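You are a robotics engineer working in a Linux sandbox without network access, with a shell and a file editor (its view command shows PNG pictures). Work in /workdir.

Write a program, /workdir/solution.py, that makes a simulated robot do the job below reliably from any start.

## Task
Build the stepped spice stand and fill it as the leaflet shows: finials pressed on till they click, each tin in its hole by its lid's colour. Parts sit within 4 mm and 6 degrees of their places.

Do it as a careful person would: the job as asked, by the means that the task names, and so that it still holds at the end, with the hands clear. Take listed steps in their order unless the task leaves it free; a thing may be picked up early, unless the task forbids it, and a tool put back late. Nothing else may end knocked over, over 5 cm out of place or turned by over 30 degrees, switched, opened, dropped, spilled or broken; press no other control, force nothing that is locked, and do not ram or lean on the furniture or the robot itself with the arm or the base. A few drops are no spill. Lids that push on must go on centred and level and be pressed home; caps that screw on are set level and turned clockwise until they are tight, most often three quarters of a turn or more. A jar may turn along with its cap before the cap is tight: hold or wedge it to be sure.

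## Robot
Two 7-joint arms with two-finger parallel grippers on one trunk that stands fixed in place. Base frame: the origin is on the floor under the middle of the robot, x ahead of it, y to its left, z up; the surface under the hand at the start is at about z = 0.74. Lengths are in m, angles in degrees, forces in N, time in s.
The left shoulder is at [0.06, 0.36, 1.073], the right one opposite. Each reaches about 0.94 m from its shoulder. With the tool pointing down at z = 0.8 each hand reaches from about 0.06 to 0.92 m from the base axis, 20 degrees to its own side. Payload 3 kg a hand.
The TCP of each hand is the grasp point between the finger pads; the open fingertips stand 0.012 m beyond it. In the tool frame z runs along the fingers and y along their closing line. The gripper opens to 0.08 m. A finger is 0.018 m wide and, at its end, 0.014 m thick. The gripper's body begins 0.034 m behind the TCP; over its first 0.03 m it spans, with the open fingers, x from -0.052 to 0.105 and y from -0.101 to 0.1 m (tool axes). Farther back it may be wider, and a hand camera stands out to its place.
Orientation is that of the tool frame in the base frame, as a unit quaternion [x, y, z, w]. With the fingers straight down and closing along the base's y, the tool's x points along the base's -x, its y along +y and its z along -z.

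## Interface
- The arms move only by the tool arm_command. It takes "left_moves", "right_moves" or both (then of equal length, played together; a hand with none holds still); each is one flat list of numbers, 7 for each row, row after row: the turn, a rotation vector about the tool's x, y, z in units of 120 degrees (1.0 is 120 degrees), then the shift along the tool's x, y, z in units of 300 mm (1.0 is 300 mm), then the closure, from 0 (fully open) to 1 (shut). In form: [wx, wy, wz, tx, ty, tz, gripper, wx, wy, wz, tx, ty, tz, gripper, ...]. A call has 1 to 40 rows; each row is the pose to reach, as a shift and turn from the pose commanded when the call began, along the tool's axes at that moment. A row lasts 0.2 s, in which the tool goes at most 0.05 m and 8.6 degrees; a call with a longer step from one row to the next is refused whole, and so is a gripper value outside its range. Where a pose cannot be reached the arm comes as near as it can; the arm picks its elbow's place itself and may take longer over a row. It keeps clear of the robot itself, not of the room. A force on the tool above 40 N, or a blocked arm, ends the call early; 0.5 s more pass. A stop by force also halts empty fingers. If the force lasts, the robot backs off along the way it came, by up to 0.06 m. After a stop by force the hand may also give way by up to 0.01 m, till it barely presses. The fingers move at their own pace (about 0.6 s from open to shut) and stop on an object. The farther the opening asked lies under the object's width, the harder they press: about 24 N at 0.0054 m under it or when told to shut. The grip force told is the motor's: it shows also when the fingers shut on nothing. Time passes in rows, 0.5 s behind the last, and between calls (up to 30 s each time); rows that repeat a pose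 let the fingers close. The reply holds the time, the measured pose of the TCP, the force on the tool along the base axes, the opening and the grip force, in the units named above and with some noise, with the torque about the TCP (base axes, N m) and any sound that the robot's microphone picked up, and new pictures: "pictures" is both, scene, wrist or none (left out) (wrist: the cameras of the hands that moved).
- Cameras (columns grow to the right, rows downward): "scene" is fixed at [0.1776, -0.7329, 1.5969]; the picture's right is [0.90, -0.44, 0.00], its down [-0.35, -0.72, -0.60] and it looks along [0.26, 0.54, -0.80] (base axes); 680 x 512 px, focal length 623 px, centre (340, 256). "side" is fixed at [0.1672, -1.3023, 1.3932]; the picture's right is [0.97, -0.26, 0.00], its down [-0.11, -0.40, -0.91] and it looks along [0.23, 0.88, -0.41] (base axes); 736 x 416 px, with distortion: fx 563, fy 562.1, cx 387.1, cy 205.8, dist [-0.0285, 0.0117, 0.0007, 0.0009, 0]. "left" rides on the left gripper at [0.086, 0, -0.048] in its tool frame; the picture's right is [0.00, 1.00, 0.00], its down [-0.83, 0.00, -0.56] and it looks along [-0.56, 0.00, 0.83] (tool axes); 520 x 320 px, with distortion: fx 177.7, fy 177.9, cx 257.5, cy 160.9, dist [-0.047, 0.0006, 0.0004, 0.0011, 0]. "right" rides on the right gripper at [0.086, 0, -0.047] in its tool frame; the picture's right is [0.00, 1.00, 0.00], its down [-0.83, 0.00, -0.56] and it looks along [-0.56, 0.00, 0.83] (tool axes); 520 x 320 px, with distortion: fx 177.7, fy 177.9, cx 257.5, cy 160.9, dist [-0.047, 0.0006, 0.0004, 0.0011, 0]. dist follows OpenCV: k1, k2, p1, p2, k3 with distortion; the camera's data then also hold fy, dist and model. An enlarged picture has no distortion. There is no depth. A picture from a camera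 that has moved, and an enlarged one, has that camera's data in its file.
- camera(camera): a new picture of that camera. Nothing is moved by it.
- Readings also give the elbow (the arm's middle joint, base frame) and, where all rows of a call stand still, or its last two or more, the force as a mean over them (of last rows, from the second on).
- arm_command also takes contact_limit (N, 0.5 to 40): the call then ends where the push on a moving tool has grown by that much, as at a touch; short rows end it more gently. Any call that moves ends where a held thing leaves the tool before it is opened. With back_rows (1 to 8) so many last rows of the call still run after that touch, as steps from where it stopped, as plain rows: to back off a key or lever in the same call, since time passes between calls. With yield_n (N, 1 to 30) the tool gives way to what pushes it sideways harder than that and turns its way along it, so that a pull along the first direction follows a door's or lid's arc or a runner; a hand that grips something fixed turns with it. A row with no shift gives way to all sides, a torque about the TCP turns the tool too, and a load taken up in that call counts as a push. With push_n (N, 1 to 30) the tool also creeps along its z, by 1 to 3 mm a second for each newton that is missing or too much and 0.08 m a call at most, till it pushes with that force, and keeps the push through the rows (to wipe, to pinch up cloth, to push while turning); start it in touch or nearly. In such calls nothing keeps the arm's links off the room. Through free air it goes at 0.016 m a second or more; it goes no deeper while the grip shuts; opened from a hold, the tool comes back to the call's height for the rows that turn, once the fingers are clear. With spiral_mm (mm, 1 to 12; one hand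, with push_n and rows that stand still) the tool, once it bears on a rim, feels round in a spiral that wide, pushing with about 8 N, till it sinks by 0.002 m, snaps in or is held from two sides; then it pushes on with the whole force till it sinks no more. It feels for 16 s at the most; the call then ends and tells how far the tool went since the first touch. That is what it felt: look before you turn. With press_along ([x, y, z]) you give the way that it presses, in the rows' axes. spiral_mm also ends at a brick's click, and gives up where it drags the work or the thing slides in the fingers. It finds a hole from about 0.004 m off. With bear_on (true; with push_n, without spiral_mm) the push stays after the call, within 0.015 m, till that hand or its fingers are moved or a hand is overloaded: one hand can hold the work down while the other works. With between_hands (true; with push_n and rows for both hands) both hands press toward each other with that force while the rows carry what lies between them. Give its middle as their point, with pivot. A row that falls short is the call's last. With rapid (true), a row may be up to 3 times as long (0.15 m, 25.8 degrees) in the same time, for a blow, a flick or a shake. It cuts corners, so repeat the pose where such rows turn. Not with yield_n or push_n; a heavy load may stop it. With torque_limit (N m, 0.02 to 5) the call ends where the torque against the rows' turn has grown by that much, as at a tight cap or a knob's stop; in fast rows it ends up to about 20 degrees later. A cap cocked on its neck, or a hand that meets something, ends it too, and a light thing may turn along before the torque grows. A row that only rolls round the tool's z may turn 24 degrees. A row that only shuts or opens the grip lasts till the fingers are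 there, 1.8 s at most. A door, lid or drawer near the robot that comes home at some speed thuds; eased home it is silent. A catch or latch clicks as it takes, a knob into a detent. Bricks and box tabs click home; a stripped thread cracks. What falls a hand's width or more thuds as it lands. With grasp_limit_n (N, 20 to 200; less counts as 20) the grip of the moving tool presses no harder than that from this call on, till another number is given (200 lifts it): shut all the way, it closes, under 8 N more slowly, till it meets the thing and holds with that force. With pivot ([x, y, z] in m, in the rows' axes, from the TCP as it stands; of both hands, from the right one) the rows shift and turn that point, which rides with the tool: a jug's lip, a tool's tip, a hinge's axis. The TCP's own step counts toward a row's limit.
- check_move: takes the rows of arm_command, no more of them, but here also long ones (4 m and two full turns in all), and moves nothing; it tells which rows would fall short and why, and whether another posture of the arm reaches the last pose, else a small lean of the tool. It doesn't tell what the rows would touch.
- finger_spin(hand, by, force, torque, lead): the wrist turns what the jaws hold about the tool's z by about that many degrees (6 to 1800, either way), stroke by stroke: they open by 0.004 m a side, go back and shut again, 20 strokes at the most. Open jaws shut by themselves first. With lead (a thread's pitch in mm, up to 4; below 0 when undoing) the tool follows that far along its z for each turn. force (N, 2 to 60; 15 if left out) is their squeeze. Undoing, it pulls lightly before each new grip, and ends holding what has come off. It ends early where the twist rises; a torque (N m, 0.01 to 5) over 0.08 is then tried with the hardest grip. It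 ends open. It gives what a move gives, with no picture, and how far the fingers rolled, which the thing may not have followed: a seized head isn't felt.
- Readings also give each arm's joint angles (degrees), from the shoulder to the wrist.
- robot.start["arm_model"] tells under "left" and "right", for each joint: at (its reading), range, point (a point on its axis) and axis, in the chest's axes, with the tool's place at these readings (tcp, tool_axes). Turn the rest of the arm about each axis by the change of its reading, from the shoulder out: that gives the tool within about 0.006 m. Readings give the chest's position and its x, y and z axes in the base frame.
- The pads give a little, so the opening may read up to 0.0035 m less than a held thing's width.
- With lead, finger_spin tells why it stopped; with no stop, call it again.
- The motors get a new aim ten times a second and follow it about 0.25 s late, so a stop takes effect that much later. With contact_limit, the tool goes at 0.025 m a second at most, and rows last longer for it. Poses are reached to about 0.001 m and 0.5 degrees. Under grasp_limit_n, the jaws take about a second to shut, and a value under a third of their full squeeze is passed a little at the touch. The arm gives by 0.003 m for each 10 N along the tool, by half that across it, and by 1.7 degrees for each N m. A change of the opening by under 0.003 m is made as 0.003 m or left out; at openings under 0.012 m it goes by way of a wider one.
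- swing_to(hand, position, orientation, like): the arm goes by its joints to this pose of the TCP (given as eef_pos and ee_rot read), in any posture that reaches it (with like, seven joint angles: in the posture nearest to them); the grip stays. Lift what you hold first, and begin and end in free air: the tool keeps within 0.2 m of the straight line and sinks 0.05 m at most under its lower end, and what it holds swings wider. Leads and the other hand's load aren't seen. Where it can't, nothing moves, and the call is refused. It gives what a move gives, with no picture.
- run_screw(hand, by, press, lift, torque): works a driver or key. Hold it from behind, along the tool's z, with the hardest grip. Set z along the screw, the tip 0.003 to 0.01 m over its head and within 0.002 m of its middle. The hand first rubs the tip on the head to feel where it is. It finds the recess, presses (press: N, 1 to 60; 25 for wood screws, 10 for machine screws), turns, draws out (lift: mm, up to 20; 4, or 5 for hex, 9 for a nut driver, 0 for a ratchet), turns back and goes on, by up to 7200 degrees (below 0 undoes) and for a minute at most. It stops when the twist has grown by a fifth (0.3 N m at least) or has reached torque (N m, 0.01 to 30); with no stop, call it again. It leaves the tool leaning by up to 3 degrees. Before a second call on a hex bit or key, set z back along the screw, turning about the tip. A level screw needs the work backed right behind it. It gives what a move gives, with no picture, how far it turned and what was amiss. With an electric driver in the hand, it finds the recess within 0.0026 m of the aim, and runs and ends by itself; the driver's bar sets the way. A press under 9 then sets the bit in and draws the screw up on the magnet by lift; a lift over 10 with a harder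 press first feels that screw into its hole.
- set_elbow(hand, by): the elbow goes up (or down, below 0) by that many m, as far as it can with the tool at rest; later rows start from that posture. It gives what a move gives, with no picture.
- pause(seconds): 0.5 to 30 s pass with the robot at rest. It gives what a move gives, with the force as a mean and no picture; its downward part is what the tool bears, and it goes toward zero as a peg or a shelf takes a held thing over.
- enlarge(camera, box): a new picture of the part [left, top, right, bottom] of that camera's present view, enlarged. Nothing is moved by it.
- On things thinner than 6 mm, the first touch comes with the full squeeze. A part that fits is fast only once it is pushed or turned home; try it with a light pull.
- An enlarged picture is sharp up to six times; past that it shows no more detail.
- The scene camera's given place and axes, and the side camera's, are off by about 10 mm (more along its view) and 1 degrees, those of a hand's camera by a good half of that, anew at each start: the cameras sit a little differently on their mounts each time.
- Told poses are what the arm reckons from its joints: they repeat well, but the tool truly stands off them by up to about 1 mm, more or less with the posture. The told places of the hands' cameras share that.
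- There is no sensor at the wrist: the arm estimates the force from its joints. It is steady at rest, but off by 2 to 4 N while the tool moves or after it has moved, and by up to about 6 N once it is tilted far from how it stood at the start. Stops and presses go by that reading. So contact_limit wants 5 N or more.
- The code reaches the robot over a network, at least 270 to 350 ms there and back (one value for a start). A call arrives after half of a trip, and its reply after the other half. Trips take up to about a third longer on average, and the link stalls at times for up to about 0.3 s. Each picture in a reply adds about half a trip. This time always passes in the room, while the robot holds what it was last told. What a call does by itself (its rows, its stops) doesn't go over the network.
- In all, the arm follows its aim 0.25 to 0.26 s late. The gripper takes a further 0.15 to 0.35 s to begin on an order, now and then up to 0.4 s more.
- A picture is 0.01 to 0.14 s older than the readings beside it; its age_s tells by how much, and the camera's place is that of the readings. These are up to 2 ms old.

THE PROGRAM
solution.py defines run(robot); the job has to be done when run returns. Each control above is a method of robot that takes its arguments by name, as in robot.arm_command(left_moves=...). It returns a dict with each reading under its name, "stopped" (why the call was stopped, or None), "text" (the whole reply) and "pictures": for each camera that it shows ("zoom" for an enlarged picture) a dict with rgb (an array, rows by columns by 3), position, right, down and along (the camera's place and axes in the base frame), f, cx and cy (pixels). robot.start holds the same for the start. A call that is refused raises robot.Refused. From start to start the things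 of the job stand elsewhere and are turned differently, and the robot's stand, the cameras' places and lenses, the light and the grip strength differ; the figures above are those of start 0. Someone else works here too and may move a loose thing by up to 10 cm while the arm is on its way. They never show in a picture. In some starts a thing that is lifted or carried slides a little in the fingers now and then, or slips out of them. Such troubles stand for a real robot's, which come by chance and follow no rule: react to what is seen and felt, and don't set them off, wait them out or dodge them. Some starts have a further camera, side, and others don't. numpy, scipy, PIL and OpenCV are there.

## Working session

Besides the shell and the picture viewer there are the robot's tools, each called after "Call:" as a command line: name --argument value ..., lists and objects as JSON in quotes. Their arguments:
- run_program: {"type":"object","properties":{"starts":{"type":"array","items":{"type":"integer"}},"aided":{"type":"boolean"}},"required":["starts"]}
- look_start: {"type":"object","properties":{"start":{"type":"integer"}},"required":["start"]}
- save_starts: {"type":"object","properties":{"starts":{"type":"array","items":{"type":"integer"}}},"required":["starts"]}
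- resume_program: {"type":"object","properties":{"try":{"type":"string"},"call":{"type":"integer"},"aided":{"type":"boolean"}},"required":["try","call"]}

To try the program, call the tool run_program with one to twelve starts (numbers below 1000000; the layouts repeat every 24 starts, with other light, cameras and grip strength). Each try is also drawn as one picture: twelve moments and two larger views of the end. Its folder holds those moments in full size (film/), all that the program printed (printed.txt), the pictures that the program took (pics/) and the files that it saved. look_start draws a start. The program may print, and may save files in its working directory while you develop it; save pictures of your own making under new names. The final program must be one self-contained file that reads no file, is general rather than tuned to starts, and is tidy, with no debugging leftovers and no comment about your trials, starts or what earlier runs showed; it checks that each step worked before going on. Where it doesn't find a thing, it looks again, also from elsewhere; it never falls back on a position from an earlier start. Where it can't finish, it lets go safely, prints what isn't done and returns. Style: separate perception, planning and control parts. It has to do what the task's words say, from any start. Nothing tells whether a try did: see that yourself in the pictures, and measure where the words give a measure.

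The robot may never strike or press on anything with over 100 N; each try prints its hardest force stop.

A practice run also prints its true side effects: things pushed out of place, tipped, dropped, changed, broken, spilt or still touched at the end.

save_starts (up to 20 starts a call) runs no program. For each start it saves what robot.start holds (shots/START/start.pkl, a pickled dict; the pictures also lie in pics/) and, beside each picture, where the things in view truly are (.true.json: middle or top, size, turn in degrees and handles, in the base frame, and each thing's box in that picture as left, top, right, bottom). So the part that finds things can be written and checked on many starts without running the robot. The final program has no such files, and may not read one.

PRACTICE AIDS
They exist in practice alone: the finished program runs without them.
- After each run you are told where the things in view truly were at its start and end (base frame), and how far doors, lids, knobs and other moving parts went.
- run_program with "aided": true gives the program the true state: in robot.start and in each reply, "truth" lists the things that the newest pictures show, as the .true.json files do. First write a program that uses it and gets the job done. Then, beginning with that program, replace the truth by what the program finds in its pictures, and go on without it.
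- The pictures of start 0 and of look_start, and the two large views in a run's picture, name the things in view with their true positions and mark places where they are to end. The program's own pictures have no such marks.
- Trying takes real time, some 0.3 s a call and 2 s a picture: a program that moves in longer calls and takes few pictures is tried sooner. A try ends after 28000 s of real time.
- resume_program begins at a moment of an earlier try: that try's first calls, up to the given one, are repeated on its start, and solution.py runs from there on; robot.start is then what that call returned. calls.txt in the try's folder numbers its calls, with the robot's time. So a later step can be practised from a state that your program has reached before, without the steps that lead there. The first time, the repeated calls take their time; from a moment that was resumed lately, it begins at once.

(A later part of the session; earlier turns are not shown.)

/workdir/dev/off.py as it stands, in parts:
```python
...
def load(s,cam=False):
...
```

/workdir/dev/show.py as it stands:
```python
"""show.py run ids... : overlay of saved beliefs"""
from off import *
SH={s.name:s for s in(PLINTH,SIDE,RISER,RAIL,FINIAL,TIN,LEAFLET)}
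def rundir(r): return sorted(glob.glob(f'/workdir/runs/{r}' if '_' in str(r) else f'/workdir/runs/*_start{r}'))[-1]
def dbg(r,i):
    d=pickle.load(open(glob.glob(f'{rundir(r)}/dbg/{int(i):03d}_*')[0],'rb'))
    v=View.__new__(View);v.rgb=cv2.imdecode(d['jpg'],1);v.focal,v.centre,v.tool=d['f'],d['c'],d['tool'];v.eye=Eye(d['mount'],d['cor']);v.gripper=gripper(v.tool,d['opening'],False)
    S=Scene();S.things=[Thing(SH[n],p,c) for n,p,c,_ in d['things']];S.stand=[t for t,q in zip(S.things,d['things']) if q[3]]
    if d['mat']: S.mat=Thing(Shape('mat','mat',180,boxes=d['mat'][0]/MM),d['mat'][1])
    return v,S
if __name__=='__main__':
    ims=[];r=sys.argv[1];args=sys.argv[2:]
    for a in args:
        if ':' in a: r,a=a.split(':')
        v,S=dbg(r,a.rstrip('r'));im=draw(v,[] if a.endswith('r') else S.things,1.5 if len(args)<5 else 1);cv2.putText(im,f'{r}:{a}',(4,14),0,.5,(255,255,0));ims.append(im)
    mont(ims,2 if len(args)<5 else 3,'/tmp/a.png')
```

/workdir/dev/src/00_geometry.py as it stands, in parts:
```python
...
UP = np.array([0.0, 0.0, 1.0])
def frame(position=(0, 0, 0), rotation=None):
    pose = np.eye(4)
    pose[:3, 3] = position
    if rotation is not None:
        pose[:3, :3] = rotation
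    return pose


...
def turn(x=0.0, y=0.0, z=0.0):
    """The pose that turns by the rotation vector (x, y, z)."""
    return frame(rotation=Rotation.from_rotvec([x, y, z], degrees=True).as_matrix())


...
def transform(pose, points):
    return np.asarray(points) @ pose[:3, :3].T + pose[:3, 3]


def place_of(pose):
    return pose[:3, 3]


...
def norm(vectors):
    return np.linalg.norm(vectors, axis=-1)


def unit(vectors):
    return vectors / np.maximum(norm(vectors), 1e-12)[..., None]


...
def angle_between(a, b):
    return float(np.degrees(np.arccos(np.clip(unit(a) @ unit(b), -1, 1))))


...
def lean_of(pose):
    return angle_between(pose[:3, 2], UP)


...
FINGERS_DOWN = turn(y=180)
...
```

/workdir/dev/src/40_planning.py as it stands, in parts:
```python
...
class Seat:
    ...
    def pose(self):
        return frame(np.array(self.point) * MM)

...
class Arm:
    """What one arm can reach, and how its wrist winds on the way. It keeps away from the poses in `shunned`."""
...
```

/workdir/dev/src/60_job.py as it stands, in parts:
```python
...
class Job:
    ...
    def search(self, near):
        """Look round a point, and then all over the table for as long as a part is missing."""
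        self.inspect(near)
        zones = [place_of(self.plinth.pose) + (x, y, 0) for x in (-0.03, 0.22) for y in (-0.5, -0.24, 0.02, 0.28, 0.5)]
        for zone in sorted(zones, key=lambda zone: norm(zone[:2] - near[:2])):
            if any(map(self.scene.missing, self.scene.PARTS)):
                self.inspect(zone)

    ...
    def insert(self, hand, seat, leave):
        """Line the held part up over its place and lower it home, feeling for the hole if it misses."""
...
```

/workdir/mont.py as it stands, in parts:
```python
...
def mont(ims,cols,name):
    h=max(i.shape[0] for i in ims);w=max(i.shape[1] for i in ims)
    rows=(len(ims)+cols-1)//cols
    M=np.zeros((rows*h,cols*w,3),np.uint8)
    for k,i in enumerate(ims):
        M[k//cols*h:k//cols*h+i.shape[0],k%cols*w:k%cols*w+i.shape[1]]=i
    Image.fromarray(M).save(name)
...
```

```bash
cd /workdir/dev; cat src/30_search.py
```

```text
# ======================================================================================
# Perception: finding things, their colours and the ground
# ======================================================================================

# Colours as (red over green, blue over green, brightness), all logarithms; skins also have a spread.
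SKINS = {
    "wood": ((0.27, -0.41, 4.6), (0.2, 0.22, 1.8)),
    "dark wood": ((0.27, -0.19, 4.1), (0.21, 0.2, 0.8)),
    "label": ((0.08, -0.16, 4.9), (0.15, 0.17, 1.2)),
    "mat": ((-0.27, -0.06, 4.3), (0.17, 0.17, 1.2)),
}
LIDS = {
    "green": (-0.44, -0.60, 4.2), "brown": (0.22, -0.19, 4.5), "red": (0.73, -0.09, 4.6), "teal": (-0.75, -0.08, 4.4),
    "blue": (-0.13, 0.37, 4.6), "orange": (0.56, -0.56, 4.6), "yellow": (0.18, -1.15, 4.8), "black": (0.01, -0.04, 4.15),
    "white": (0.03, -0.07, 5.15), "purple": (0.35, 0.37, 4.5),
}
CELL, LAYER, WAYS = 2.5 * MM, 6 * MM, 12
LIKELY, SURE = 0.5, 0.68

# The ways in which a thing may rest, the usual one first, each with the span of headings that differ.
RESTS = {
    PLINTH: [(frame(), 180)],
    SIDE: [(turn(x=lean), 360) for lean in (0, 90, -90, 108, -108, 75, -75)],
    RISER: [(frame(), 180), (turn(y=14), 360)],
    RAIL: [(frame(), 180), (turn(x=16), 360)],
    FINIAL: [(frame(), 0), (turn(x=88), 360)],
    TIN: [(frame(), 0), (turn(x=90), 360)],
    LEAFLET: [(turn(y=-60), 90)],
}


def tint(rgb):
    rgb = np.asarray(rgb, np.float32)
    return np.concatenate([chroma(rgb), np.log(rgb.mean(axis=-1, keepdims=True) + 6)], axis=-1)


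def likeness(tints, skin):
    middle, spread = SKINS[skin]
    return 1 / (1 + norm((tints - np.float32(middle)) / np.float32(spread)) ** 6)


def tints_on(points, thing, views, others):
    seen = [(view, points[view.sees(points, thing, others)]) for view in views]
    return np.vstack([np.empty((0, 3))] + [tint(view.sample(view.smooth, view.project(p)[0])) for view, p in seen if len(p)])


def tin_tint(tin, views, others, low=67, high=81):
    """The colour of a tin between two heights, at first that of its lid; None if too little of it shows."""
    points = TIN.surface[(TIN.surface[:, 2] > low * MM) & (TIN.surface[:, 2] < high * MM)]
    tints = tints_on(transform(tin.pose, points), tin, views, others)
    return np.median(tints, axis=0) if len(tints) > 5 else None


def colour_misses(tints, colours):
    """How far each tint (rows) is from each of the lids' colours (columns)."""
    return norm((np.reshape(tints, (-1, 1, 3)) - np.reshape([LIDS[colour] for colour in colours], (-1, 3))) * (1, 1, 0.4))


def name_colours(tints, colours):
    """A different colour for each tint, the likeliest all in all, and how far each is from its colour."""
    misses = colour_misses(tints, colours)
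    rows, columns = linear_sum_assignment(misses ** 2)
    return [colours[k] for k in columns], misses[rows, columns]


def credit(thing, views, others):
    """From 0 to 1, how well the pictures bear a thing out by its edges and by its skin or its lid."""
    support, count = edge_support([thing], views, others)
    tints = tints_on(transform(thing.pose, thing.shape.skin_points), thing, views, others)
    skin = min(1.0, 2 * (likeness(tints, thing.shape.skin).sum() + 2) / (len(tints) + 2))
    if thing.colour and (lid := tin_tint(thing, views, others)) is not None and colour_misses(lid, [thing.colour]) < 0.5:
        skin = 1.0
    return support * skin * min(1.0, count / 12)


def overlap(a, b):
    """How deep two things lie in one another."""
    if norm(a.middle - b.middle) > a.shape.radius + b.shape.radius:
        return 0.0
    return max(0.0, -a.distance(transform(b.pose, b.shape.bulk)).min(), -b.distance(transform(a.pose, a.shape.bulk)).min())


@cache
def stencil(shape, rest):
    """A resting thing seen from above: its pose, points on its edges with their bearings, points on its skin."""
    thing = Thing(shape, RESTS[shape][rest][0] @ frame(-shape.creases[0].mean(axis=0)))
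    thing.pose = shift(z=-thing.surface[:, 2].min()) @ thing.pose
    eye = np.array([0.001, 0.002, 10.0])
    points, ways = shape.contour(transform(inverse(thing.pose), eye))
    points, ways = transform(thing.pose, points), ways @ thing.pose[:3, :3].T
    gaps = points[None] - points[:, None]
    covered = ((norm(gaps[..., :2]) < 0.7 * shape.step + 0.8 * MM) & (gaps[..., 2] > 4 * MM)).any(axis=1)
    keep = ~covered & ~thing.hides(points, eye, 0.4 * MM) & (abs(ways[:, 2]) < 0.8)
    points, bearings = points[keep], np.degrees(np.arctan2(ways[keep, 1], ways[keep, 0]))
    skin = transform(thing.pose, shape.skin_points)
    skin = skin[~thing.hides(skin + MM * UP, eye, 0.1 * MM) & (thing.distance(skin + MM * UP) > 0.3 * MM)]
    few = np.random.default_rng(0).permutation(len(points))[:64]
    return thing.pose, points[few], bearings[few], skin[:20]


class TopView:
    """Several views laid over each other on level planes, where whatever lies in a plane comes out sharp."""

    def __init__(self, views, middle, half, ignored=()):
        self.views, self.masks, self.layers = views, [view.mask(ignored) for view in views], {}
        self.middle, self.half, self.close = np.array(middle), np.array(half), max(half) < 0.3
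        spans = [np.arange(m - h, m + h, CELL) for m, h in zip(middle, half)]
        self.grid = np.stack(np.meshgrid(*spans, indexing="ij"), axis=-1)

    def covers(self, point, margin):
        return (abs(point[:2] - self.middle) < self.half - margin).all()

    def pictures(self, z):
        """Each view's colours on the plane at height z, and where it sees that plane."""
        for view, mask in zip(self.views, self.masks):
            pixels, _, within = view.project(np.dstack([self.grid, np.full(self.grid.shape[:2], z)]))
            seen = cv2.erode((within & (view.sample(mask, pixels) == 0)).astype(np.uint8), np.ones((3, 3)))
            yield view.sample(view.coarse, pixels), seen.astype(np.float32)

    def layer(self, z):
        """Maps of the plane nearest to z: one for each bearing of an edge, one for each skin."""
        level = round(z / LAYER)
        if level not in self.layers:
            sums, weight = 0.0, 0.3
            for rgb, seen in self.pictures(level * LAYER):
                gx, gy = (cv2.Sobel(np.log(rgb + 10), -1, dy, 1 - dy, ksize=3, scale=1 / 8) for dy in (0, 1))
                xx, yy, xy = (gx * gx).sum(axis=2), (gy * gy).sum(axis=2), (gx * gy).sum(axis=2)
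                ridge = (xx + yy) / (cv2.dilate(xx + yy, np.ones((5, 5))) + 1e-6)
                maps = [np.sqrt(ridge) * part / (xx + yy + 0.012) for part in (yy - xx, -2 * xy)]
                sums = sums + seen * np.array(maps + [likeness(tint(rgb), skin) for skin in SKINS])
                weight = weight + seen
            cos, sin, *skins = sums / weight
            doubled = np.linspace(0, 2 * np.pi, WAYS, endpoint=False).tolist()
            self.layers[level] = [cos * np.cos(t).item() + sin * np.sin(t).item() for t in doubled], dict(zip(SKINS, skins))
        return self.layers[level]

    def gather(self, maps, offsets):
        """The mean of the maps, each read at its offset from every cell."""
        total, size = np.zeros(self.grid.shape[:2], np.float32), self.grid.shape[:2]
        for source, cells in zip(maps, np.round(offsets[:, :2] / CELL).astype(int)):
            into = tuple(slice(max(0, -c), max(0, n - max(0, c))) for c, n in zip(cells, size))
            total[into] += source[tuple(slice(max(0, c), max(0, n + min(0, c))) for c, n in zip(cells, size))]
        return total / len(offsets)

    def guesses(self, shape, rest, ground, most):
        """The likeliest poses, with their scores, of a thing that rests so at the height `ground`."""
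        pose, points, bearings, skin = stencil(shape, rest)
        span = RESTS[shape][rest][1]
        headings = spaced(-span / 2, span / 2, min(np.degrees(1.6 * CELL / norm(points[:, :2]).max()), 15))
        best, which = np.zeros(self.grid.shape[:2], np.float32), np.zeros(self.grid.shape[:2])
        lengthwise = abs(wrap(bearings, 180)) < 45
        for heading in headings:
            ways = np.round((bearings + heading) * WAYS / 180).astype(int) % WAYS
            maps = [self.layer(ground + p[2])[0][k] for p, k in zip(points, ways)]
            offsets = transform(turn(z=heading), points)
            along, across = (self.gather(compress(maps, part), offsets[part]) for part in (lengthwise, ~lengthwise))
            if shape.period:
                score = across + (along - across) * lengthwise.mean()
            else:  # both have to show, or any long edge would pass for a lying tin
                score = np.sqrt(np.maximum(along, 0) * np.maximum(across, 0))
            if len(skin):
                maps = [self.layer(ground + p[2])[1][shape.skin] for p in skin]
                score *= 0.2 + 0.8 * self.gather(maps, transform(turn(z=heading), skin))
            which[score > best] = heading
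            best = np.maximum(best, score)
        peaks = np.argwhere((best == cv2.dilate(best, np.ones((7, 7)))) & (best > 0.08))
        peaks = sorted(map(tuple, peaks), key=lambda cell: -best[cell])[:most]
        return [(best[cell], shift(*self.grid[cell], ground) @ turn(z=which[cell]) @ pose) for cell in peaks]


def find_mat(views, middle, half):
    """The mat, as the rectangle round all that has its colour."""
    top = TopView(views, middle, half)
    green = (top.layer(MAT_Z)[1]["mat"] > 0.45).astype(np.uint8)
    count, labels, sizes, _ = cv2.connectedComponentsWithStats(cv2.morphologyEx(green, cv2.MORPH_OPEN, np.ones((2, 2))))
    if count < 2:
        return None
    areas = sizes[1:, cv2.CC_STAT_AREA]
    points = top.grid[np.isin(labels, 1 + np.flatnonzero(areas > 0.04 * areas.max()))]
    (x, y), (a, b), heading = cv2.minAreaRect((points / MM).astype(np.float32))
    shape = Shape("mat", "mat", 180, boxes=[(-a / 2, a / 2, -b / 2, b / 2, (TABLE_Z - MAT_Z) / MM, 0)])
    return Thing(shape, shift(x * MM, y * MM, MAT_Z) @ turn(z=heading))


def read_leaflet(leaflet, views):
    """The lids' colours in the leaflet's picture, back row first, each row from the left; None if unclear."""
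    ring = np.array([(np.cos(t), np.sin(t), 0) for t in range(8)]) * 10
    tints = []
    for x, y in product((ROW_X, -ROW_X), HOLE_YS):
        seen = tints_on(transform(leaflet.pose, (ring + (x, y, 0)) * DRAWN * MM), leaflet, views, [])
        if not len(seen):
            return None
        tints.append(np.median(seen, axis=0))
    colours, misses = name_colours(tints, list(LIDS))
    return colours if misses.max() < 0.6 else None


class Scene:
    """What is known of the things on the table. `stand` holds the plinth and what is seated on it."""

    KIT = {PLINTH: 1, LEAFLET: 1, RAIL: 2, SIDE: 2, RISER: 1, TIN: 10, FINIAL: 4}
    PARTS = (RAIL, SIDE, RISER, TIN, FINIAL)

    def __init__(self):
        self.things, self.stand, self.mat = [], [], None

    def others(self, *things):
        return [other for other in self.things if other not in things]

    def loose(self, *shapes):
        return [thing for thing in self.others(*self.stand) if thing.shape in shapes]

    def missing(self, shape):
        return self.KIT[shape] - sum(thing.shape is shape for thing in self.things)

    def inside_mat(self, points):
        """How far within the mat's edge points lie, seen from above."""
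        local = transform(inverse(self.mat.pose), np.atleast_2d(points))
        return (self.mat.shape.high[:2] - abs(local[:, :2])).min(axis=1)

    def faces(self):
        """The stand's parts, each with the height of a level face of it."""
        faces = [(thing, box[5]) for thing in self.stand for box in thing.shape.boxes]
        faces += [(thing, slot[4]) for thing in self.stand for slot in thing.shape.slots]
        return [(thing, thing.pose[2, 3] + z) for thing, z in faces]

    def grounds(self, top):
        """The heights of the mat, the table and, in a close view, the stand's level faces."""
        heights = {round(z, 3) for part, z in self.faces() if top.close and top.covers(part.middle, -0.15)}
        return [MAT_Z, TABLE_Z] + [z for z in heights if not any(0 < z - other < 3 * MM for other in heights)]

    def may_rest(self, thing, ground):
        if any(leaflet.hides(thing.middle[None], thing.middle + (-1, 0, 1), 0.0)[0] for leaflet in self.loose(LEAFLET)):
            return False
        if ground > MAT_Z + MM:
            foot = thing.surface[thing.surface[:, 2] < ground + 2 * MM] - (0, 0, 2 * MM)
            return any(abs(z - ground) < 3 * MM and -4 * MM < part.distance(foot).min() < MM for part, z in self.faces())
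        if self.mat is None:
            return ground == MAT_Z
        inside = self.inside_mat(thing.middle)[0]
        return inside > -12 * MM if ground == MAT_Z else inside < 8 * MM

    def looseness(self, thing):
        """How freely a resting thing may move in a fit: it is level unless it lies across the mat's edge or the stand."""
        inside = self.inside_mat(thing.corners) if self.mat else np.ones(1)
        level = inside.min() > 0 or inside.max() < 0 or (thing.shape.period == 0 and lean_of(thing.pose) < 20)
        if self.stand and thing.shape in self.PARTS and thing not in self.stand:
            level &= self.stand[0].distance(thing.surface[::5] * (1, 1, 0) + self.stand[0].middle * UP).min() > -2 * MM
        return (6, 6, 0.7, 0.3, 0.3, 5) if level else (6, 6, 5, 8, 8, 5)

    def settle(self, thing, views, blur):
        """Fit a resting thing to the views, and tell how well they bear it out."""
        fit([Group([thing], self.looseness(thing))], views, self.things, blur)
        return credit(thing, views, self.things)

    def weigh(self, thing, views, blur):
        """The best of a guess and of its look-alikes: the same turned end for end or, for a rail, a hole or two along."""
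        def best(twins):
            return max(((self.settle(twin, views, blur), twin) for twin in twins), key=lambda pair: pair[0])

        twins = [thing]
        if thing.shape in (SIDE, PLINTH) or thing.shape.period == 0 and lean_of(thing.pose) > 45:
            twins.append(Thing(thing.shape, frame(thing.middle) @ turn(z=180) @ frame(-thing.middle) @ thing.pose))
        worth, thing = best(twins)
        for _ in range(2):
            if thing.shape is RAIL and 0.3 < worth < 0.85:
                worth, thing = best([Thing(RAIL, thing.pose @ shift(y=y * MM)) for y in HOLE_YS])
        return worth, thing

    def fit_held(self, thing, tool, views, blur):
        """Fit a held thing, which may have slid down between the pads, and tell how well its edges match."""
        best, held = (-1.0, thing.pose), thing.pose
        for slide in (0, 6, 12, 18):
            if best[0] < SURE:
                thing.pose = shift(z=-slide * MM) @ held
                fit([Group([thing], (3, 0.7, 1.5 + slide / 4, 0.7, 4, 0.7), tool)], views, self.things, blur)
                support = edge_support([thing], views, self.things)[0] - slide / 200
                best = max(best, (support, thing.pose), key=lambda pair: pair[0])
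        support, thing.pose = best
        return support

    def has_room(self, thing, slack=3.5 * MM):
        return all(overlap(thing, other) < slack for other in self.things)

    def guesses(self, shape, rest, top):
        """Where the top view may show a thing that rests so, the likeliest place first."""
        scored = [(score, pose, ground) for ground in self.grounds(top) for score, pose in top.guesses(shape, rest, ground, 70)]
        for _, pose, ground in sorted(scored, key=lambda guess: -guess[0]):
            if self.may_rest(Thing(shape, pose), ground):
                yield Thing(shape, pose)

    def find(self, shape, top, blur=3 * MM):
        """Add those things of a shape that are missing and that the top view shows."""
        doubtful = []
        for rest in range(len(RESTS[shape])):
            patience = len(doubtful) + (24 if top.close else 4 + self.missing(shape))
            for guess in self.guesses(shape, rest, top) if self.missing(shape) else ():
                if self.has_room(guess, 4.4 * MM):
                    worth, thing = self.weigh(guess, top.views, blur)
                    if worth > SURE and self.has_room(thing):
                        self.things.append(thing)
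                    else:
                        doubtful.append((worth, thing))
                if len(doubtful) >= patience or not self.missing(shape):
                    break
        for worth, thing in sorted(doubtful, key=lambda pair: -pair[0]):
            if worth > LIKELY and self.missing(shape) and self.has_room(thing):
                self.things.append(thing)

    def review(self, top):
        """Fit the stand and the loose things in a top view anew, and forget those that have gone."""
        if top.covers(self.stand[0].middle, -0.05):
            self.refind_stand(top)
        for thing in self.loose(*self.PARTS):
            if top.covers(thing.middle, 0.03) and self.settle(thing, top.views, 2 * MM) < LIKELY:
                self.things.remove(thing)

    def refind_stand(self, top):
        """Fit the stand where it was or, if it isn't there, wherever the top view shows a plinth."""
        def tried_at(pose):
            parts = [Thing(thing.shape, pose @ inverse(self.stand[0].pose) @ thing.pose) for thing in self.stand]
            fit([Group(parts, (6, 6, 0.3, 0.05, 0.05, 3))], top.views, self.others(*self.stand), 3 * MM)
            return edge_support(parts, top.views, parts + self.others(*self.stand))[0], parts

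        trials = [tried_at(self.stand[0].pose)]
        if trials[0][0] < SURE:
            trials += [tried_at(pose @ turn(z=flip)) for _, pose in top.guesses(PLINTH, 0, MAT_Z, 3) for flip in (0, 180)]
        support, parts = max(trials, key=lambda trial: trial[0])
        if support > LIKELY:
            for thing, part in zip(self.stand, parts):
                thing.pose = part.pose

    def confirm_colour(self, tin, views):
        """Whether a close view bears out a tin's colour; if not, it swaps colours with the tin that had its own.

        The lid's top may glare, so its side is used, set against the cream label in the same light.
        """
        lid, label = (tin_tint(tin, views, self.things, *span) for span in ((67, 79), (20, 52)))
        if lid is None or label is None:
            return True
        tins = self.loose(TIN)
        misses = colour_misses(lid - label + SKINS["label"][0], [other.colour for other in tins])[0]
        best = tins[np.argmin(misses - [0.25 * (other is tin) for other in tins])]
        tin.colour, best.colour = best.colour, tin.colour
        return best is tin

    def name_tins(self, views):
        """Give the tins that have no colour yet one of those that are left; forget those that fit none."""
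        tints = {tin: tin_tint(tin, views, self.things) for tin in self.loose(TIN) if not tin.colour}
        seen = [tin for tin in tints if tints[tin] is not None]
        left = [colour for colour in LIDS if all(thing.colour != colour for thing in self.things)]
        for tin, colour, miss in zip(seen, *name_colours([tints[tin] for tin in seen], left)):
            tin.colour = colour if miss < 0.45 else ""
        self.things = [thing for thing in self.things if thing.colour or thing.shape is not TIN]
```

```bash
cd /workdir/dev; ls ../runs/032_start29 ../runs/032_start29/* | head -40; cat mc.py; cat tr; cat /tmp/lib.py | head -5; W=260 ./tr 29 "." 12
```

```text
../runs/032_start29/calls.txt
../runs/032_start29/film.png
../runs/032_start29/printed.txt
../runs/032_start29/solution.py
../runs/032_start29/trace.txt

../runs/032_start29:
calls.txt
film
film.png
pics
printed.txt
solution.py
trace.txt

../runs/032_start29/film:
00_0s.png
01_35s.png
02_65s.png
03_103s.png
04_150s.png
05_210s.png
06_265s.png
07_364s.png
08_506s.png
09_661s.png
10_736s.png
11_788s.png

../runs/032_start29/pics:
441_scene.json
441_scene.png
442_side.json
442_side.png
"""mc.py shape n: planner coverage for things lying at random"""
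from show import *
import re,os
arms=[Arm(n,(0,0,1.073)) for n in('right','left')]
q=lambda a,g:0
rng=np.random.default_rng(int(sys.argv[3]) if len(sys.argv)>3 else 0)
def first_id(run,pat):
    for l in open(rundir(run)+'/trace.txt'):
        m=re.search(pat+r'.*#(\d+)',l)
        if m: return m[1]
def solve(S,t,seat,depth=0):
    P=Planner(S,arms,t,q)
    if P.to_seat(seat): return 'direct'
    if depth>2: return 'LOOP'
    p=P.detour(seat)
    if p: t.pose=p.leave@inverse(p.grip.pose);return f'r{int(lean_of(t.pose)>45)}>'+solve(S,t,seat,depth+1)
    p=P.roll()
    if p: t.pose=p.leave@inverse(p.take)@t.pose;return 'roll>'+solve(S,t,seat,depth+1)
    return 'NONE'
kind=sys.argv[1];sh={'tin':TIN,'side':SIDE,'finial':FINIAL,'utin':TIN}[kind];out={};T=0
for i in range(int(sys.argv[2])):
    run=os.path.basename(rng.choice(glob.glob('/workdir/runs/018_*')));seats=stand_seats(list(LIDS))
    seat=rng.choice([s for s in seats if s.shape is sh])
    seat.guides=();k=seats.index(seat);ids=[re.search(r'#(\d+)',l)[1] for l in open(rundir(run)+'/trace.txt') if 'SEATED' in l]
    v,S=dbg(run,ids[k]);t=min(S.loose(sh),key=lambda t:norm(t.middle-transform(S.stand[0].pose@seat.pose,sh.middle)));S.things.remove(t)
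    for _ in range(200):
        p=place_of(S.stand[0].pose)+(rng.uniform(-.1,.1 if sh is SIDE else .3),rng.uniform(-.35,.2) if sh is not TIN else rng.uniform(-.2,.45),0);ins=S.inside_mat(p)[0]
        p[2]=MAT_Z if ins>0 else TABLE_Z
        if sh is SIDE and S.stand[0].distance((p+(0,0,.01))[None])[0]<0: p[2]+=.0205
        if -.03<ins<0 or ins<-.08: continue
        t.pose=frame(p)@turn(z=rng.uniform(0,360))@stencil(sh,0 if kind=='utin' else rng.integers(1,len(RESTS[sh])))[0]
        if S.has_room(t,.1*MM) and S.may_rest(t,p[2]): break
    S.things.append(t);rel=(t.middle-place_of(S.stand[0].pose));h=bearing(t.pose[:3,2]);gap=Clearance(S,t).from_things(t,.05);t0=time.time();r=solve(S,t,seat);out[r]=out.get(r,0)+1
    T=max(T,time.time()-t0)
    if 'NONE' in r or 'LOOP' in r: print(run,seat.name,rel,'hd',round(h),'gap',round(gap*1e3),r,round(time.time()-t0))
print(out,T)
#!/bin/sh
# tr START [from-regex] [n]: trace lines (all lines from regex on, else only the summary lines)
case $1 in *_*) d=/workdir/runs/$1;; *) d=$(ls -d /workdir/runs/*_start$1 | tail -1);; esac
if [ -n "$2" ]; then awk "/$2/{p=1} p" $d/trace.txt | head -${3:-30}; else grep -v '    arm ' $d/trace.txt; fi | sed -E 's/  +/ /g; s/\[ /[/g; s/ \]/]/g' | cut -c1-${W:-230}
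"""Build the stepped spice stand and fill it as its leaflet shows.

The file has six parts: geometry, models of the things, perception, planning, control and the job.
Poses are 4 x 4 matrices in the base frame; lengths are in metres and angles in degrees.
"""
```

```bash
cd /workdir/dev; cat ../runs/032_start29/trace.txt | cut -c1-260; cat show.py | head -30; cat ../runs/032_start29/pics/442_side.json
```

```text
"""show.py run ids... : overlay of saved beliefs"""
from off import *
SH={s.name:s for s in(PLINTH,SIDE,RISER,RAIL,FINIAL,TIN,LEAFLET)}
def rundir(r): return sorted(glob.glob(f'/workdir/runs/{r}' if '_' in str(r) else f'/workdir/runs/*_start{r}'))[-1]
def dbg(r,i):
    d=pickle.load(open(glob.glob(f'{rundir(r)}/dbg/{int(i):03d}_*')[0],'rb'))
    v=View.__new__(View);v.rgb=cv2.imdecode(d['jpg'],1);v.focal,v.centre,v.tool=d['f'],d['c'],d['tool'];v.eye=Eye(d['mount'],d['cor']);v.gripper=gripper(v.tool,d['opening'],False)
    S=Scene();S.things=[Thing(SH[n],p,c) for n,p,c,_ in d['things']];S.stand=[t for t,q in zip(S.things,d['things']) if q[3]]
    if d['mat']: S.mat=Thing(Shape('mat','mat',180,boxes=d['mat'][0]/MM),d['mat'][1])
    return v,S
if __name__=='__main__':
    ims=[];r=sys.argv[1];args=sys.argv[2:]
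    for a in args:
        if ':' in a: r,a=a.split(':')
        v,S=dbg(r,a.rstrip('r'));im=draw(v,[] if a.endswith('r') else S.things,1.5 if len(args)<5 else 1);cv2.putText(im,f'{r}:{a}',(4,14),0,.5,(255,255,0));ims.append(im)
    mont(ims,2 if len(args)<5 else 3,'/tmp/a.png')
{"position": [0.0447, 0.6368, 1.2177], "right": [-0.8314, -0.5556, 0.0], "down": [-0.2299, 0.344, -0.9104], "along": [0.5059, -0.7569, -0.4137], "f": 518.0, "cx": 387.1, "cy": 205.8, "fy": 517.2, "dist": [-0.0285, 0.0117, 0.0007, 0.0009, 0], "model": "radial", "age_s": 0.037}
```

```bash
cd /workdir/dev; cat /tmp/x1.py; cat ../runs/032_start29/printed.txt | head; tail -12 ../runs/032_start29/calls.txt | cut -c1-200; W=250 ./tr 031_start29 "TAKE black" 45
```

```text
def run(robot):
    for c in ('scene','side'):
        try: robot.camera(camera=c)
        except Exception as e: print(e)
    d=robot.pause(seconds=.5);print(d['left_elbow'],d['left_eef_pos'])
[0.268, 0.1099, 1.1] [0.6814, 0.0709, 0.7769]
379 768.2 s enlarge
380 770.0 s arm_command
381 770.6 s enlarge
382 774.8 s check_move
383 775.4 s check_move
384 779.9 s arm_command
385 780.3 s enlarge
386 783.8 s arm_command
387 785.7 s arm_command
388 786.0 s camera
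389 786.5 s camera
390 788.0 s pause
 678.1 c348 TAKE black tin left 4.6 [0. 0. 77.] at [371.96 133.52 791.94] lean 0 -90 -137
 686.0 c349 arm l 7 [160.8 71.4 36.1] -> [372.1 133.1 861.7] F [0.4, 0.7, 0.4] w 0.0482 0.0 q [95, -3, -61, 159, -7, 23, -49]
 689.8 c351 arm l 8 [-0.4 -0.1 33.8] {'contact_limit': 10} -> [371.4 132.8 827.5] F [1.4, 0.3, 2.3] w 0.0482 0.1 q [95, 10, -53, 158, 25, 18, -71]
 692.1 c352 arm l 2 [0. 0. 0.] -> [371.2 132.9 827.5] F [1.4, 0.4, 2.1] w 0.0354 27.9 q [95, 10, -53, 158, 25, 18, -71]
 692.1 c352 TOOK black tin moved [-0.07 -0.58 -0.89 -0.12 -0.01 -0.01] cr 0.78 [0. -0.03 4.44] #111
 694.7 c353 arm l 14 [-216.6 56.5 -84.9] -> [388.2 69.3 954.] F [0.7, 0.2, 1.5] w 0.0 19.9 q [101, -16, -61, 147, -21, 43, -47] heard: thud stopped in row 7 (left hand): the held thing left the tool
 694.7 c353 TROUBLE insert the black tin slipped out of the fingers
 699.0 c354 arm l 16 [-94.7 -9.4 -107.4] -> [355.2 -21.2 1060.5] F [0.4, -0.4, 0.8] w 0.0 19.5 q [94, -5, -46, 123, 10, 73, 45]
 702.2 c356 arm l 5 [-114.7 90.1 -37.] -> [476.2 69.3 1060.7] F [0.3, -1.6, 0.7] w 0.0 19.2 q [89, 6, -60, 114, 14, 79, 25]
 705.3 c358 arm l 5 [114.7 89.9 37.1] -> [355.4 159.2 1060.5] F [-0.4, -0.7, 0.8] w 0.0 19.5 q [79, -34, -45, 142, -11, 77, 46]
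 705.3 c359 INSPECT [0.39 0.07] gone ['purple tin'] new [('purple tin', [465.0, 128.0, 792.0], 0), ('black tin', [416.0, 115.0, 769.0], 90)] missing {} #113
 705.3 c361 TAKE black tin left 6.3 [-6.5 0. 12.] at [416.07 114.95 769.44] lean 90 -30 -92
 725.8 c362 arm l 7 [-109.6 -30.1 219.7] -> [391.6 129.3 818.2] F [1.9, -0.2, 0.9] w 0.047 0.0 q [90, 15, -48, 153, 35, 20, -20]
 729.5 c364 arm l 9 [-1.1 0.2 42.2] {'contact_limit': 10} -> [392.4 128.6 776.1] F [1.3, -0.3, 0.6] w 0.047 0.0 q [78, 23, -33, 150, 49, 16, -31]
 731.3 c365 arm l 2 [0. 0. 0.] -> [392.3 128.7 776.] F [1.5, -0.1, 0.6] w 0.0349 28.6 q [78, 23, -33, 150, 49, 16, -31]
 731.3 c365 TOOK black tin moved [0.48 -0.39 0.56 -0.24 -0.11 -0.01] cr 0.85 [0.14 -0.18 4.] #116
 736.5 c366 arm l 18 [-252.2 139. -21.2] -> [680.6 125. 796.7] F [1.1, -0.3, 1.7] w 0.0349 28.0 q [51, 49, -34, 98, 37, 45, -92]
 740.0 c367 arm l 13 [-0.2 -0.1 30.] {'contact_limit': 7} -> [680.7 125. 775.3] F [1.4, 0.4, 1.4] w 0.0349 27.8 q [49, 51, -32, 97, 38, 43, -93] stopped in row 12 (left hand): LIM
 741.6 c368 arm l 2 [0. 0. 0.] -> [680.6 124.9 775.3] F [1.0, 0.0, 1.7] w 0.043 0.1 q [50, 51, -32, 97, 37, 43, -93]
 743.6 c369 arm l 5 [-0.3 0. -47.2] -> [680. 124.3 822.4] F [1.1, 0.3, -0.3] w 0.043 0.1 q [51, 46, -34, 99, 34, 46, -91]
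 743.6 c370 SETDOWN
 743.6 c372 TAKE black tin left 4.5 [0. 0. 65.] at [679.24 96.07 768.97] lean 90 -92 -62
 755.9 c373 arm l 8 [-53.3 -0. 5.1] -> [678.4 71. 817.8] F [0.1, 0.6, 1.1] w 0.049 0.0 q [63, 71, -48, 67, 7, 79, -63]
 760.1 c375 arm l 11 [-33.2 -0.1 35.1] {'contact_limit': 10} -> [682.7 68.9 780.8] F [0.0, 0.6, -0.2] w 0.049 0.1 q [61, 76, -47, 63, 9, 78, -61] the left forearm leant on something, up to 43 N hardest press of base, trunk or arm so far: 43 N stops s
 760.1 c375 TROUBLE take the fingers met something on their way to the black tin
 765.1 c376 arm l 19 [154.1 -40.6 -241.6] -> [638.4 11.1 1060.8] F [0.1, 0.2, 1.6] w 0.049 0.2 q [59, 48, -54, 63, 41, 103, 13] hardest press of base, trunk or arm so far: 43 N stops so far: 1
 767.7 c378 arm l 4 [-41.6 116.3 -13.7] -> [681.5 127.5 1061.3] F [0.2, -0.8, 0.1] w 0.049 0.1 q [52, 47, -56, 66, 38, 103, 2] hardest press of base, trunk or arm so far: 43 N stops so far: 1
 770.0 c380 arm l 3 [33.5 58.5 11.3] -> [645.8 185.7 1060.2] F [0.5, -0.2, -0.1] w 0.049 0.0 q [62, 39, -64, 84, 34, 96, -4] hardest press of base, trunk or arm so far: 43 N stops so far: 1
 770.0 c381 INSPECT [0.68 0.1] gone [] new [] missing {} #118
 770.0 c383 TAKE black tin left 5.3 [0. 0. 65.] at [679.36 97.2 769.17] lean 90 -92 -77
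 779.9 c384 arm l 17 [-105.9 -113.7 221.3] -> [678.5 72.2 817.] F [0.7, -0.4, 0.1] w 0.049 0.1 q [63, 70, -47, 67, 6, 78, -63] hardest press of base, trunk or arm so far: 43 N stops so far: 1
 783.8 c386 arm l 11 [-34.1 -0. 34.2] {'contact_limit': 10} -> [682.3 70.7 777.9] F [0.9, 1.6, 0.6] w 0.049 0.0 q [60, 74, -45, 64, 7, 77, -60] the left forearm leant on something, up to 31 N hardest press of base, trunk or arm so far: 43 N stops so 
 785.7 c387 arm l 2 [0. 0. 0.] -> [681.8 71. 777.1] F [2.9, 1.5, 6.7] w 0.0356 27.7 q [60, 75, -45, 64, 6, 77, -60] the left forearm leant on something, up to 31 N hardest press of base, trunk or arm so far: 43 N stops so far: 1
 785.7 c387 TOOK black tin moved [-0.17 -0.16 -0.02 0.01 0. -0.] cr 0.85 [0.02 -0.1 3.79] #121
 790.8 c388 arm l 20 [72.8 -3.2 -11.8] -> [677.4 115.6 829.1] F [1.0, 2.3, -0.7] w 0.0356 27.7 q [27, 38, -12, 107, 83, 44, -126] the left forearm leant on something, up to 17 N hardest press of base, trunk or arm so far: 43 N stops so far: 1
 792.1 c389 arm l 1 [-20.9 -0.2 -21.6] -> [676.9 115.5 858.4] F [1.4, 2.3, -0.3] w 0.0356 27.9 q [28, 34, -13, 109, 80, 44, -123] hardest press of base, trunk or arm so far: 43 N stops so far: 1
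 793.3 c390 arm l 1 [-20.4 -0.7 -21.1] -> [676.4 114.8 888.1] F [0.1, 0.2, -0.9] w 0.0356 28.2 q [30, 31, -16, 110, 78, 46, -120] hardest press of base, trunk or arm so far: 43 N stops so far: 1
 794.7 c391 arm l 1 [-21. -0.8 -21.] -> [675.3 114.5 918.1] F [-0.6, 0.3, -1.4] w 0.0356 28.1 q [31, 27, -16, 111, 75, 46, -116] hardest press of base, trunk or arm so far: 43 N stops so far: 1
 795.9 c392 arm l 1 [-20.8 -1.3 -21.6] -> [674.3 114.1 948.1] F [1.3, 1.5, -0.8] w 0.0356 27.8 q [31, 24, -17, 112, 72, 47, -113] hardest press of base, trunk or arm so far: 43 N stops so far: 1
 797.1 c393 arm l 1 [-21. -1.2 -21.5] -> [673.4 113.8 977.5] F [1.4, 0.5, -0.3] w 0.0356 28.1 q [32, 21, -17, 112, 68, 48, -110] hardest press of base, trunk or arm so far: 43 N stops so far: 1
 801.0 c394 swi l 1 [0 0 0] {'hand': 'left', 'position': [0.45, 0.3, 1.14], 'like': [5.4, -2.0, 4.3, 128.8, 0.2, 53.2, 9.6], 'orientation': [0.0, 1.0, 0.0, 6.123233995736766e-17]} -> [449.8 300.9 1140.2] F [2.0, -1.0, -1.3] w 0.0356 28.2 q [4, -30, 4
 801.0 c394 UNTANGLED [449.8 300.9 1140.2 -0. -179.89 -0.18]
 801.0 c394 TROUBLE set_down the left arm fell short
 805.2 c395 arm l 15 [23.8 -99.5 303.] -> [426.4 200.4 837.3] F [1.2, 1.5, 0.6] w 0.0356 28.1 q [78, 10, -59, 158, 119, 41, -152] hardest press of base, trunk or arm so far: 43 N stops so far: 1
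 808.1 c396 arm l 13 [22.8 -0.1 20.1] {'contact_limit': 7} -> [425.4 201. 820.3] F [0.4, 1.5, -0.2] w 0.0356 27.9 q [76, 16, -56, 157, 122, 46, -153] hardest press of base, trunk or arm so far: 43 N stops so far: 1 stopped in row 9 (left hand): LIM
```

```bash
cd /workdir/dev; cat > /tmp/fk.py <<'EOF'
import sys;sys.path.insert(0,'/workdir/dev')
from show import *
import json
def fk(model,q,chest):
    T=np.eye(4);Ts=[]
    for a0,a,p,ax in zip(model['at'],q,model['point'],model['axis']):
        T=T@frame(p)@turn(*np.array(ax)*(a-a0))@frame(-np.array(p));Ts.append(frame(chest)@T)
    pts=[transform(T,p) for T,p in zip(Ts,model['point'])];axs=[T[:3,:3]@a for T,a in zip(Ts,model['axis'])]
    tool=Ts[-1]@frame(model['tcp'],np.array(model['tool_axes']).T)
    return pts,axs,tool
def proj(c,P):
    R=np.array([c['right'],c['down'],c['along']]);L=(np.atleast_2d(P)-c['position'])@R.T
    return c['f']*L[:,:2]/L[:,2:]+(c['cx'],c['cy'])
if __name__=='__main__':
    s=pickle.load(open('/workdir/shots/29/start.pkl','rb'))
    ims=[]
    for q,files in (([60,75,-45,64,6,77,-60],['/workdir/runs/032_start29/pics/441_scene','/workdir/runs/032_start29/pics/442_side']),(s['left_joint angles'],['/workdir/shots/29/pics/000_scene','/workdir/shots/29/pics/000_side'])):
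      pts,axs,tool=fk(s['arm_model']['left'],q,s['chest position']);print(tool[:3,3],pts[3],pts[5],axs[4],axs[5])
      for f in files:
        im=cv2.imread(f+'.png');c=json.load(open(f+'.json'));k=2
        im=cv2.resize(im,None,fx=k,fy=k,interpolation=cv2.INTER_CUBIC)
        hub,a6,a5=pts[5],axs[5],axs[4];b=np.cross(a6,a5);t=np.linspace(0,6.283,30)[:,None]
        for off,col in ((-.1,(255,0,0)),(-.056,(255,255,0)),(.056,(0,255,255)),(.1,(0,0,255))):
            cv2.polylines(im,[(proj(c,hub+off*a6+.052*(np.cos(t)*a5+np.sin(t)*b))*k).astype(np.int32)],True,col,1)
        cv2.polylines(im,[(proj(c,[hub,hub+.384*a5,pts[3]])*k).astype(np.int32)],False,(0,255,0),1)
        u=(proj(c,hub)[0]*k).astype(int);im=cv2.copyMakeBorder(im,400,400,400,400,0);ims.append(im[u[1]+150:u[1]+650,u[0]+100:u[0]+700])
    mont(ims,2,'/tmp/a.png')
EOF
python3 /tmp/fk.py
```

```text
[0.684 0.085 0.775] [0.271 0.112 1.098] [ 0.605 -0.031  0.95 ] [-0.844  0.191  0.5  ] [0.505 0.597 0.624]
[0.569 0.273 1.021] [0.13  0.347 1.392] [0.482 0.287 1.228] [-0.79   0.133  0.599] [ 0.166  0.986 -0.   ]
```

View /tmp/a.png

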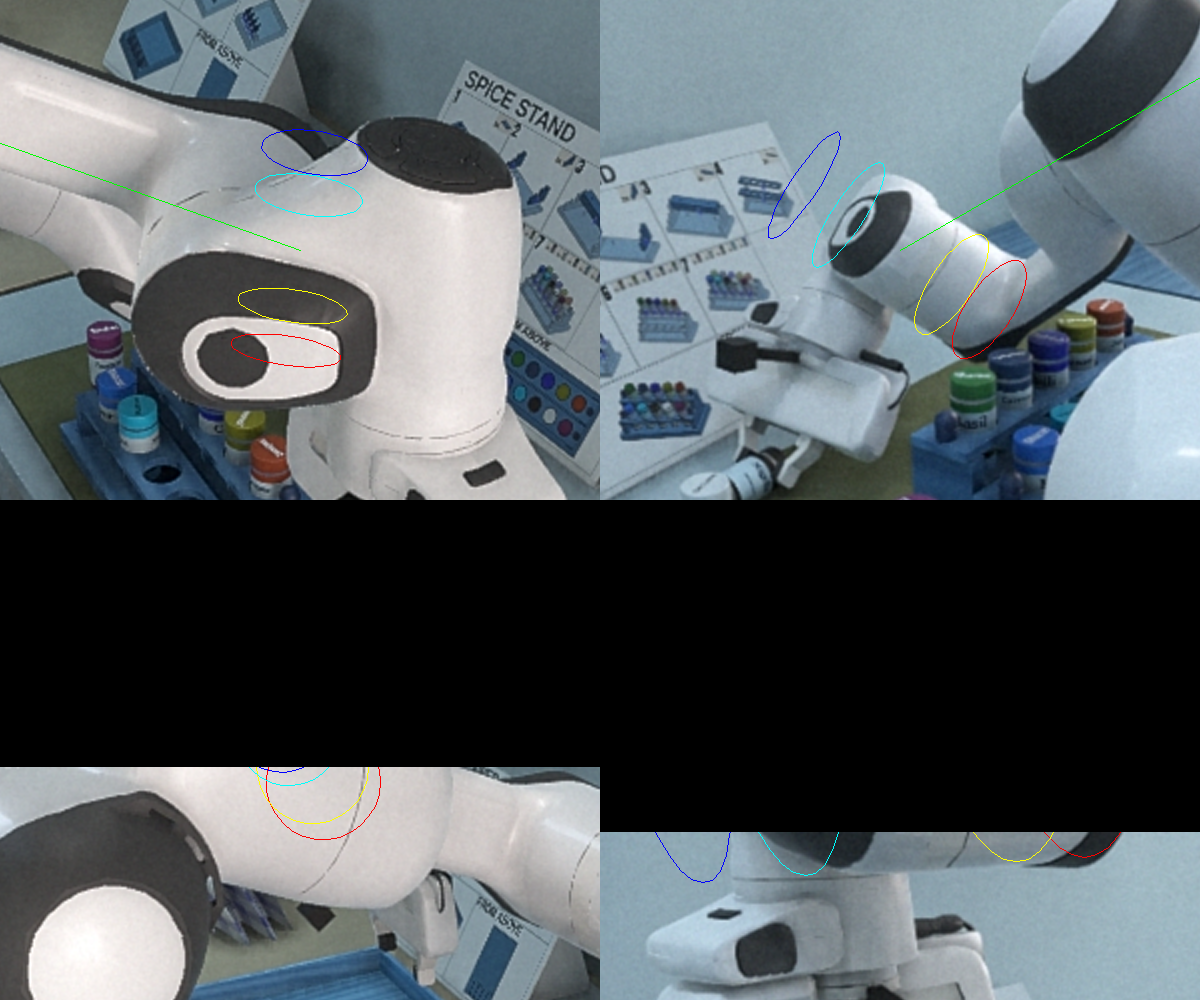

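```bash
cd /workdir/dev; cat > /tmp/k2.py <<'EOF'
import sys;sys.path.insert(0,'/tmp')
from fk import *
import re
s=pickle.load(open('/workdir/shots/29/start.pkl','rb'))
arms={n[0]:Arm(n,(0,0,1.073)) for n in('left','right')}
def nominal(arm,pose):
    z=pose[:3,2];hub=place_of(pose)-0.207*z-arm.shoulder;f=unit(hub*(1,1,0))
    for _ in range(3):
        u=unit(f-(f@z)*z);w=hub-0.088*u;r=norm(w);out=unit(w*(1,1,0))
        slope=np.arcsin(w[2]/r)-np.arccos(np.clip((0.3928**2+r*r-0.3266**2)/(2*0.3928*r),-1,1))-np.radians(12.1)
        f=np.cos(slope)*out+np.sin(slope)*UP
    return w+arm.shoulder,f,unit(np.cross(f,z))
def simple(arm,pose):
    z=pose[:3,2];hub=place_of(pose)-0.207*z-arm.shoulder;f=unit(hub)
    u=unit(f-(f@z)*z);w=hub-0.088*u
    return w+arm.shoulder,f,unit(np.cross(f,z))
R=[]
for f in sorted(glob.glob('/workdir/runs/*/trace.txt')):
    for l in open(f):
        m=re.search(r' arm ([lr]) .* q (\[[^\]]*\])',l)
        if m:
            q=eval(m[2]);n={'l':'left','r':'right'}[m[1]]
            pts,axs,tool=fk(s['arm_model'][n],q,(0,0,1.073));lean=lean_of(tool@FINGERS_DOWN)
            if tool[2,3]<.9:
                a5=axs[4]*(-1 if n=='left' else 1);w,ff,a=nominal(arms[m[1]],tool);w2,f2,a2=simple(arms[m[1]],tool)
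                low=min((pts[5]+k*axs[5])[2]-.055*np.sqrt(1-axs[5][2]**2) for k in(-.125,.125))
                R.append((lean,norm(w-pts[5])*1e3,angle_between(ff,a5),min(angle_between(a,axs[5]),angle_between(-a,axs[5])),norm(w2-pts[5])*1e3,min(angle_between(a2,axs[5]),angle_between(-a2,axs[5])),low*1e3,(low-tool[2,3])*1e3,np.degrees(np.arcsin(-a5[2])),*q))
R=np.array(R);np.set_printoptions(precision=0,linewidth=200)
print('lean, hub err, forearm err, axis err, simple hub, simple axis, lowest, over tcp, forearm slope')
for lo,hi in((0,5),(5,35),(35,60)):
    r=R[(R[:,0]>=lo)&(R[:,0]<hi)];print(lo,len(r));print(np.percentile(r[:,:9],[0,10,50,90,100],axis=0))
print(R[R[:,0]>35])
EOF
python3 /tmp/k2.py
```

```text
lean, hub err, forearm err, axis err, simple hub, simple axis, lowest, over tcp, forearm slope
0 1220
[[   0.    0.    0.    0.    0.    0.  913.  142.   29.]
 [   0.    3.    1.    2.    3.    2.  934.  150.   42.]
 [   1.   14.    5.    9.   14.    9. 1002.  151.   57.]
 [   1.   35.   15.   23.   35.   23. 1040.  153.   71.]
 [   4.   77.   45.   52.   74.   50. 1052.  154.   82.]]
5 35
[[   5.    1.    0.    0.    1.    1.  909.   84.   42.]
 [   6.    3.    1.    2.    2.    1.  916.  136.   50.]
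 [  12.   17.    8.    8.   13.    8.  969.  140.   56.]
 [  25.  176.   14.   17.  174.   20. 1022.  154.   68.]
 [  34.  176.   15.   20.  174.   54. 1040.  164.   70.]]
35 99
[[ 36.   1.   1.   0.   4.   3. 805.  -8.  27.]
 [ 44.   3.   3.   0.  10.   6. 834.  32.  37.]
 [ 45.   9.  11.   4.  50.  33. 895.  89.  57.]
 [ 47.  30.  23.  22. 100.  70. 953. 125.  71.]
 [ 49.  55.  30.  49. 118.  84. 983. 142.  79.]]
[[  41.   10.   15. ...  -86.   20.  -20.]
 [  45.   13.   25. ...  -90.   16.  -19.]
 [  45.   13.   25. ...  -90.   16.  -19.]
 ...
 [  45.   10.    3. ...  109.   36. -162.]
 [  45.   10.    3. ...  109.   36. -162.]
 [  45.    8.    2. ...  101.   38. -148.]]
```

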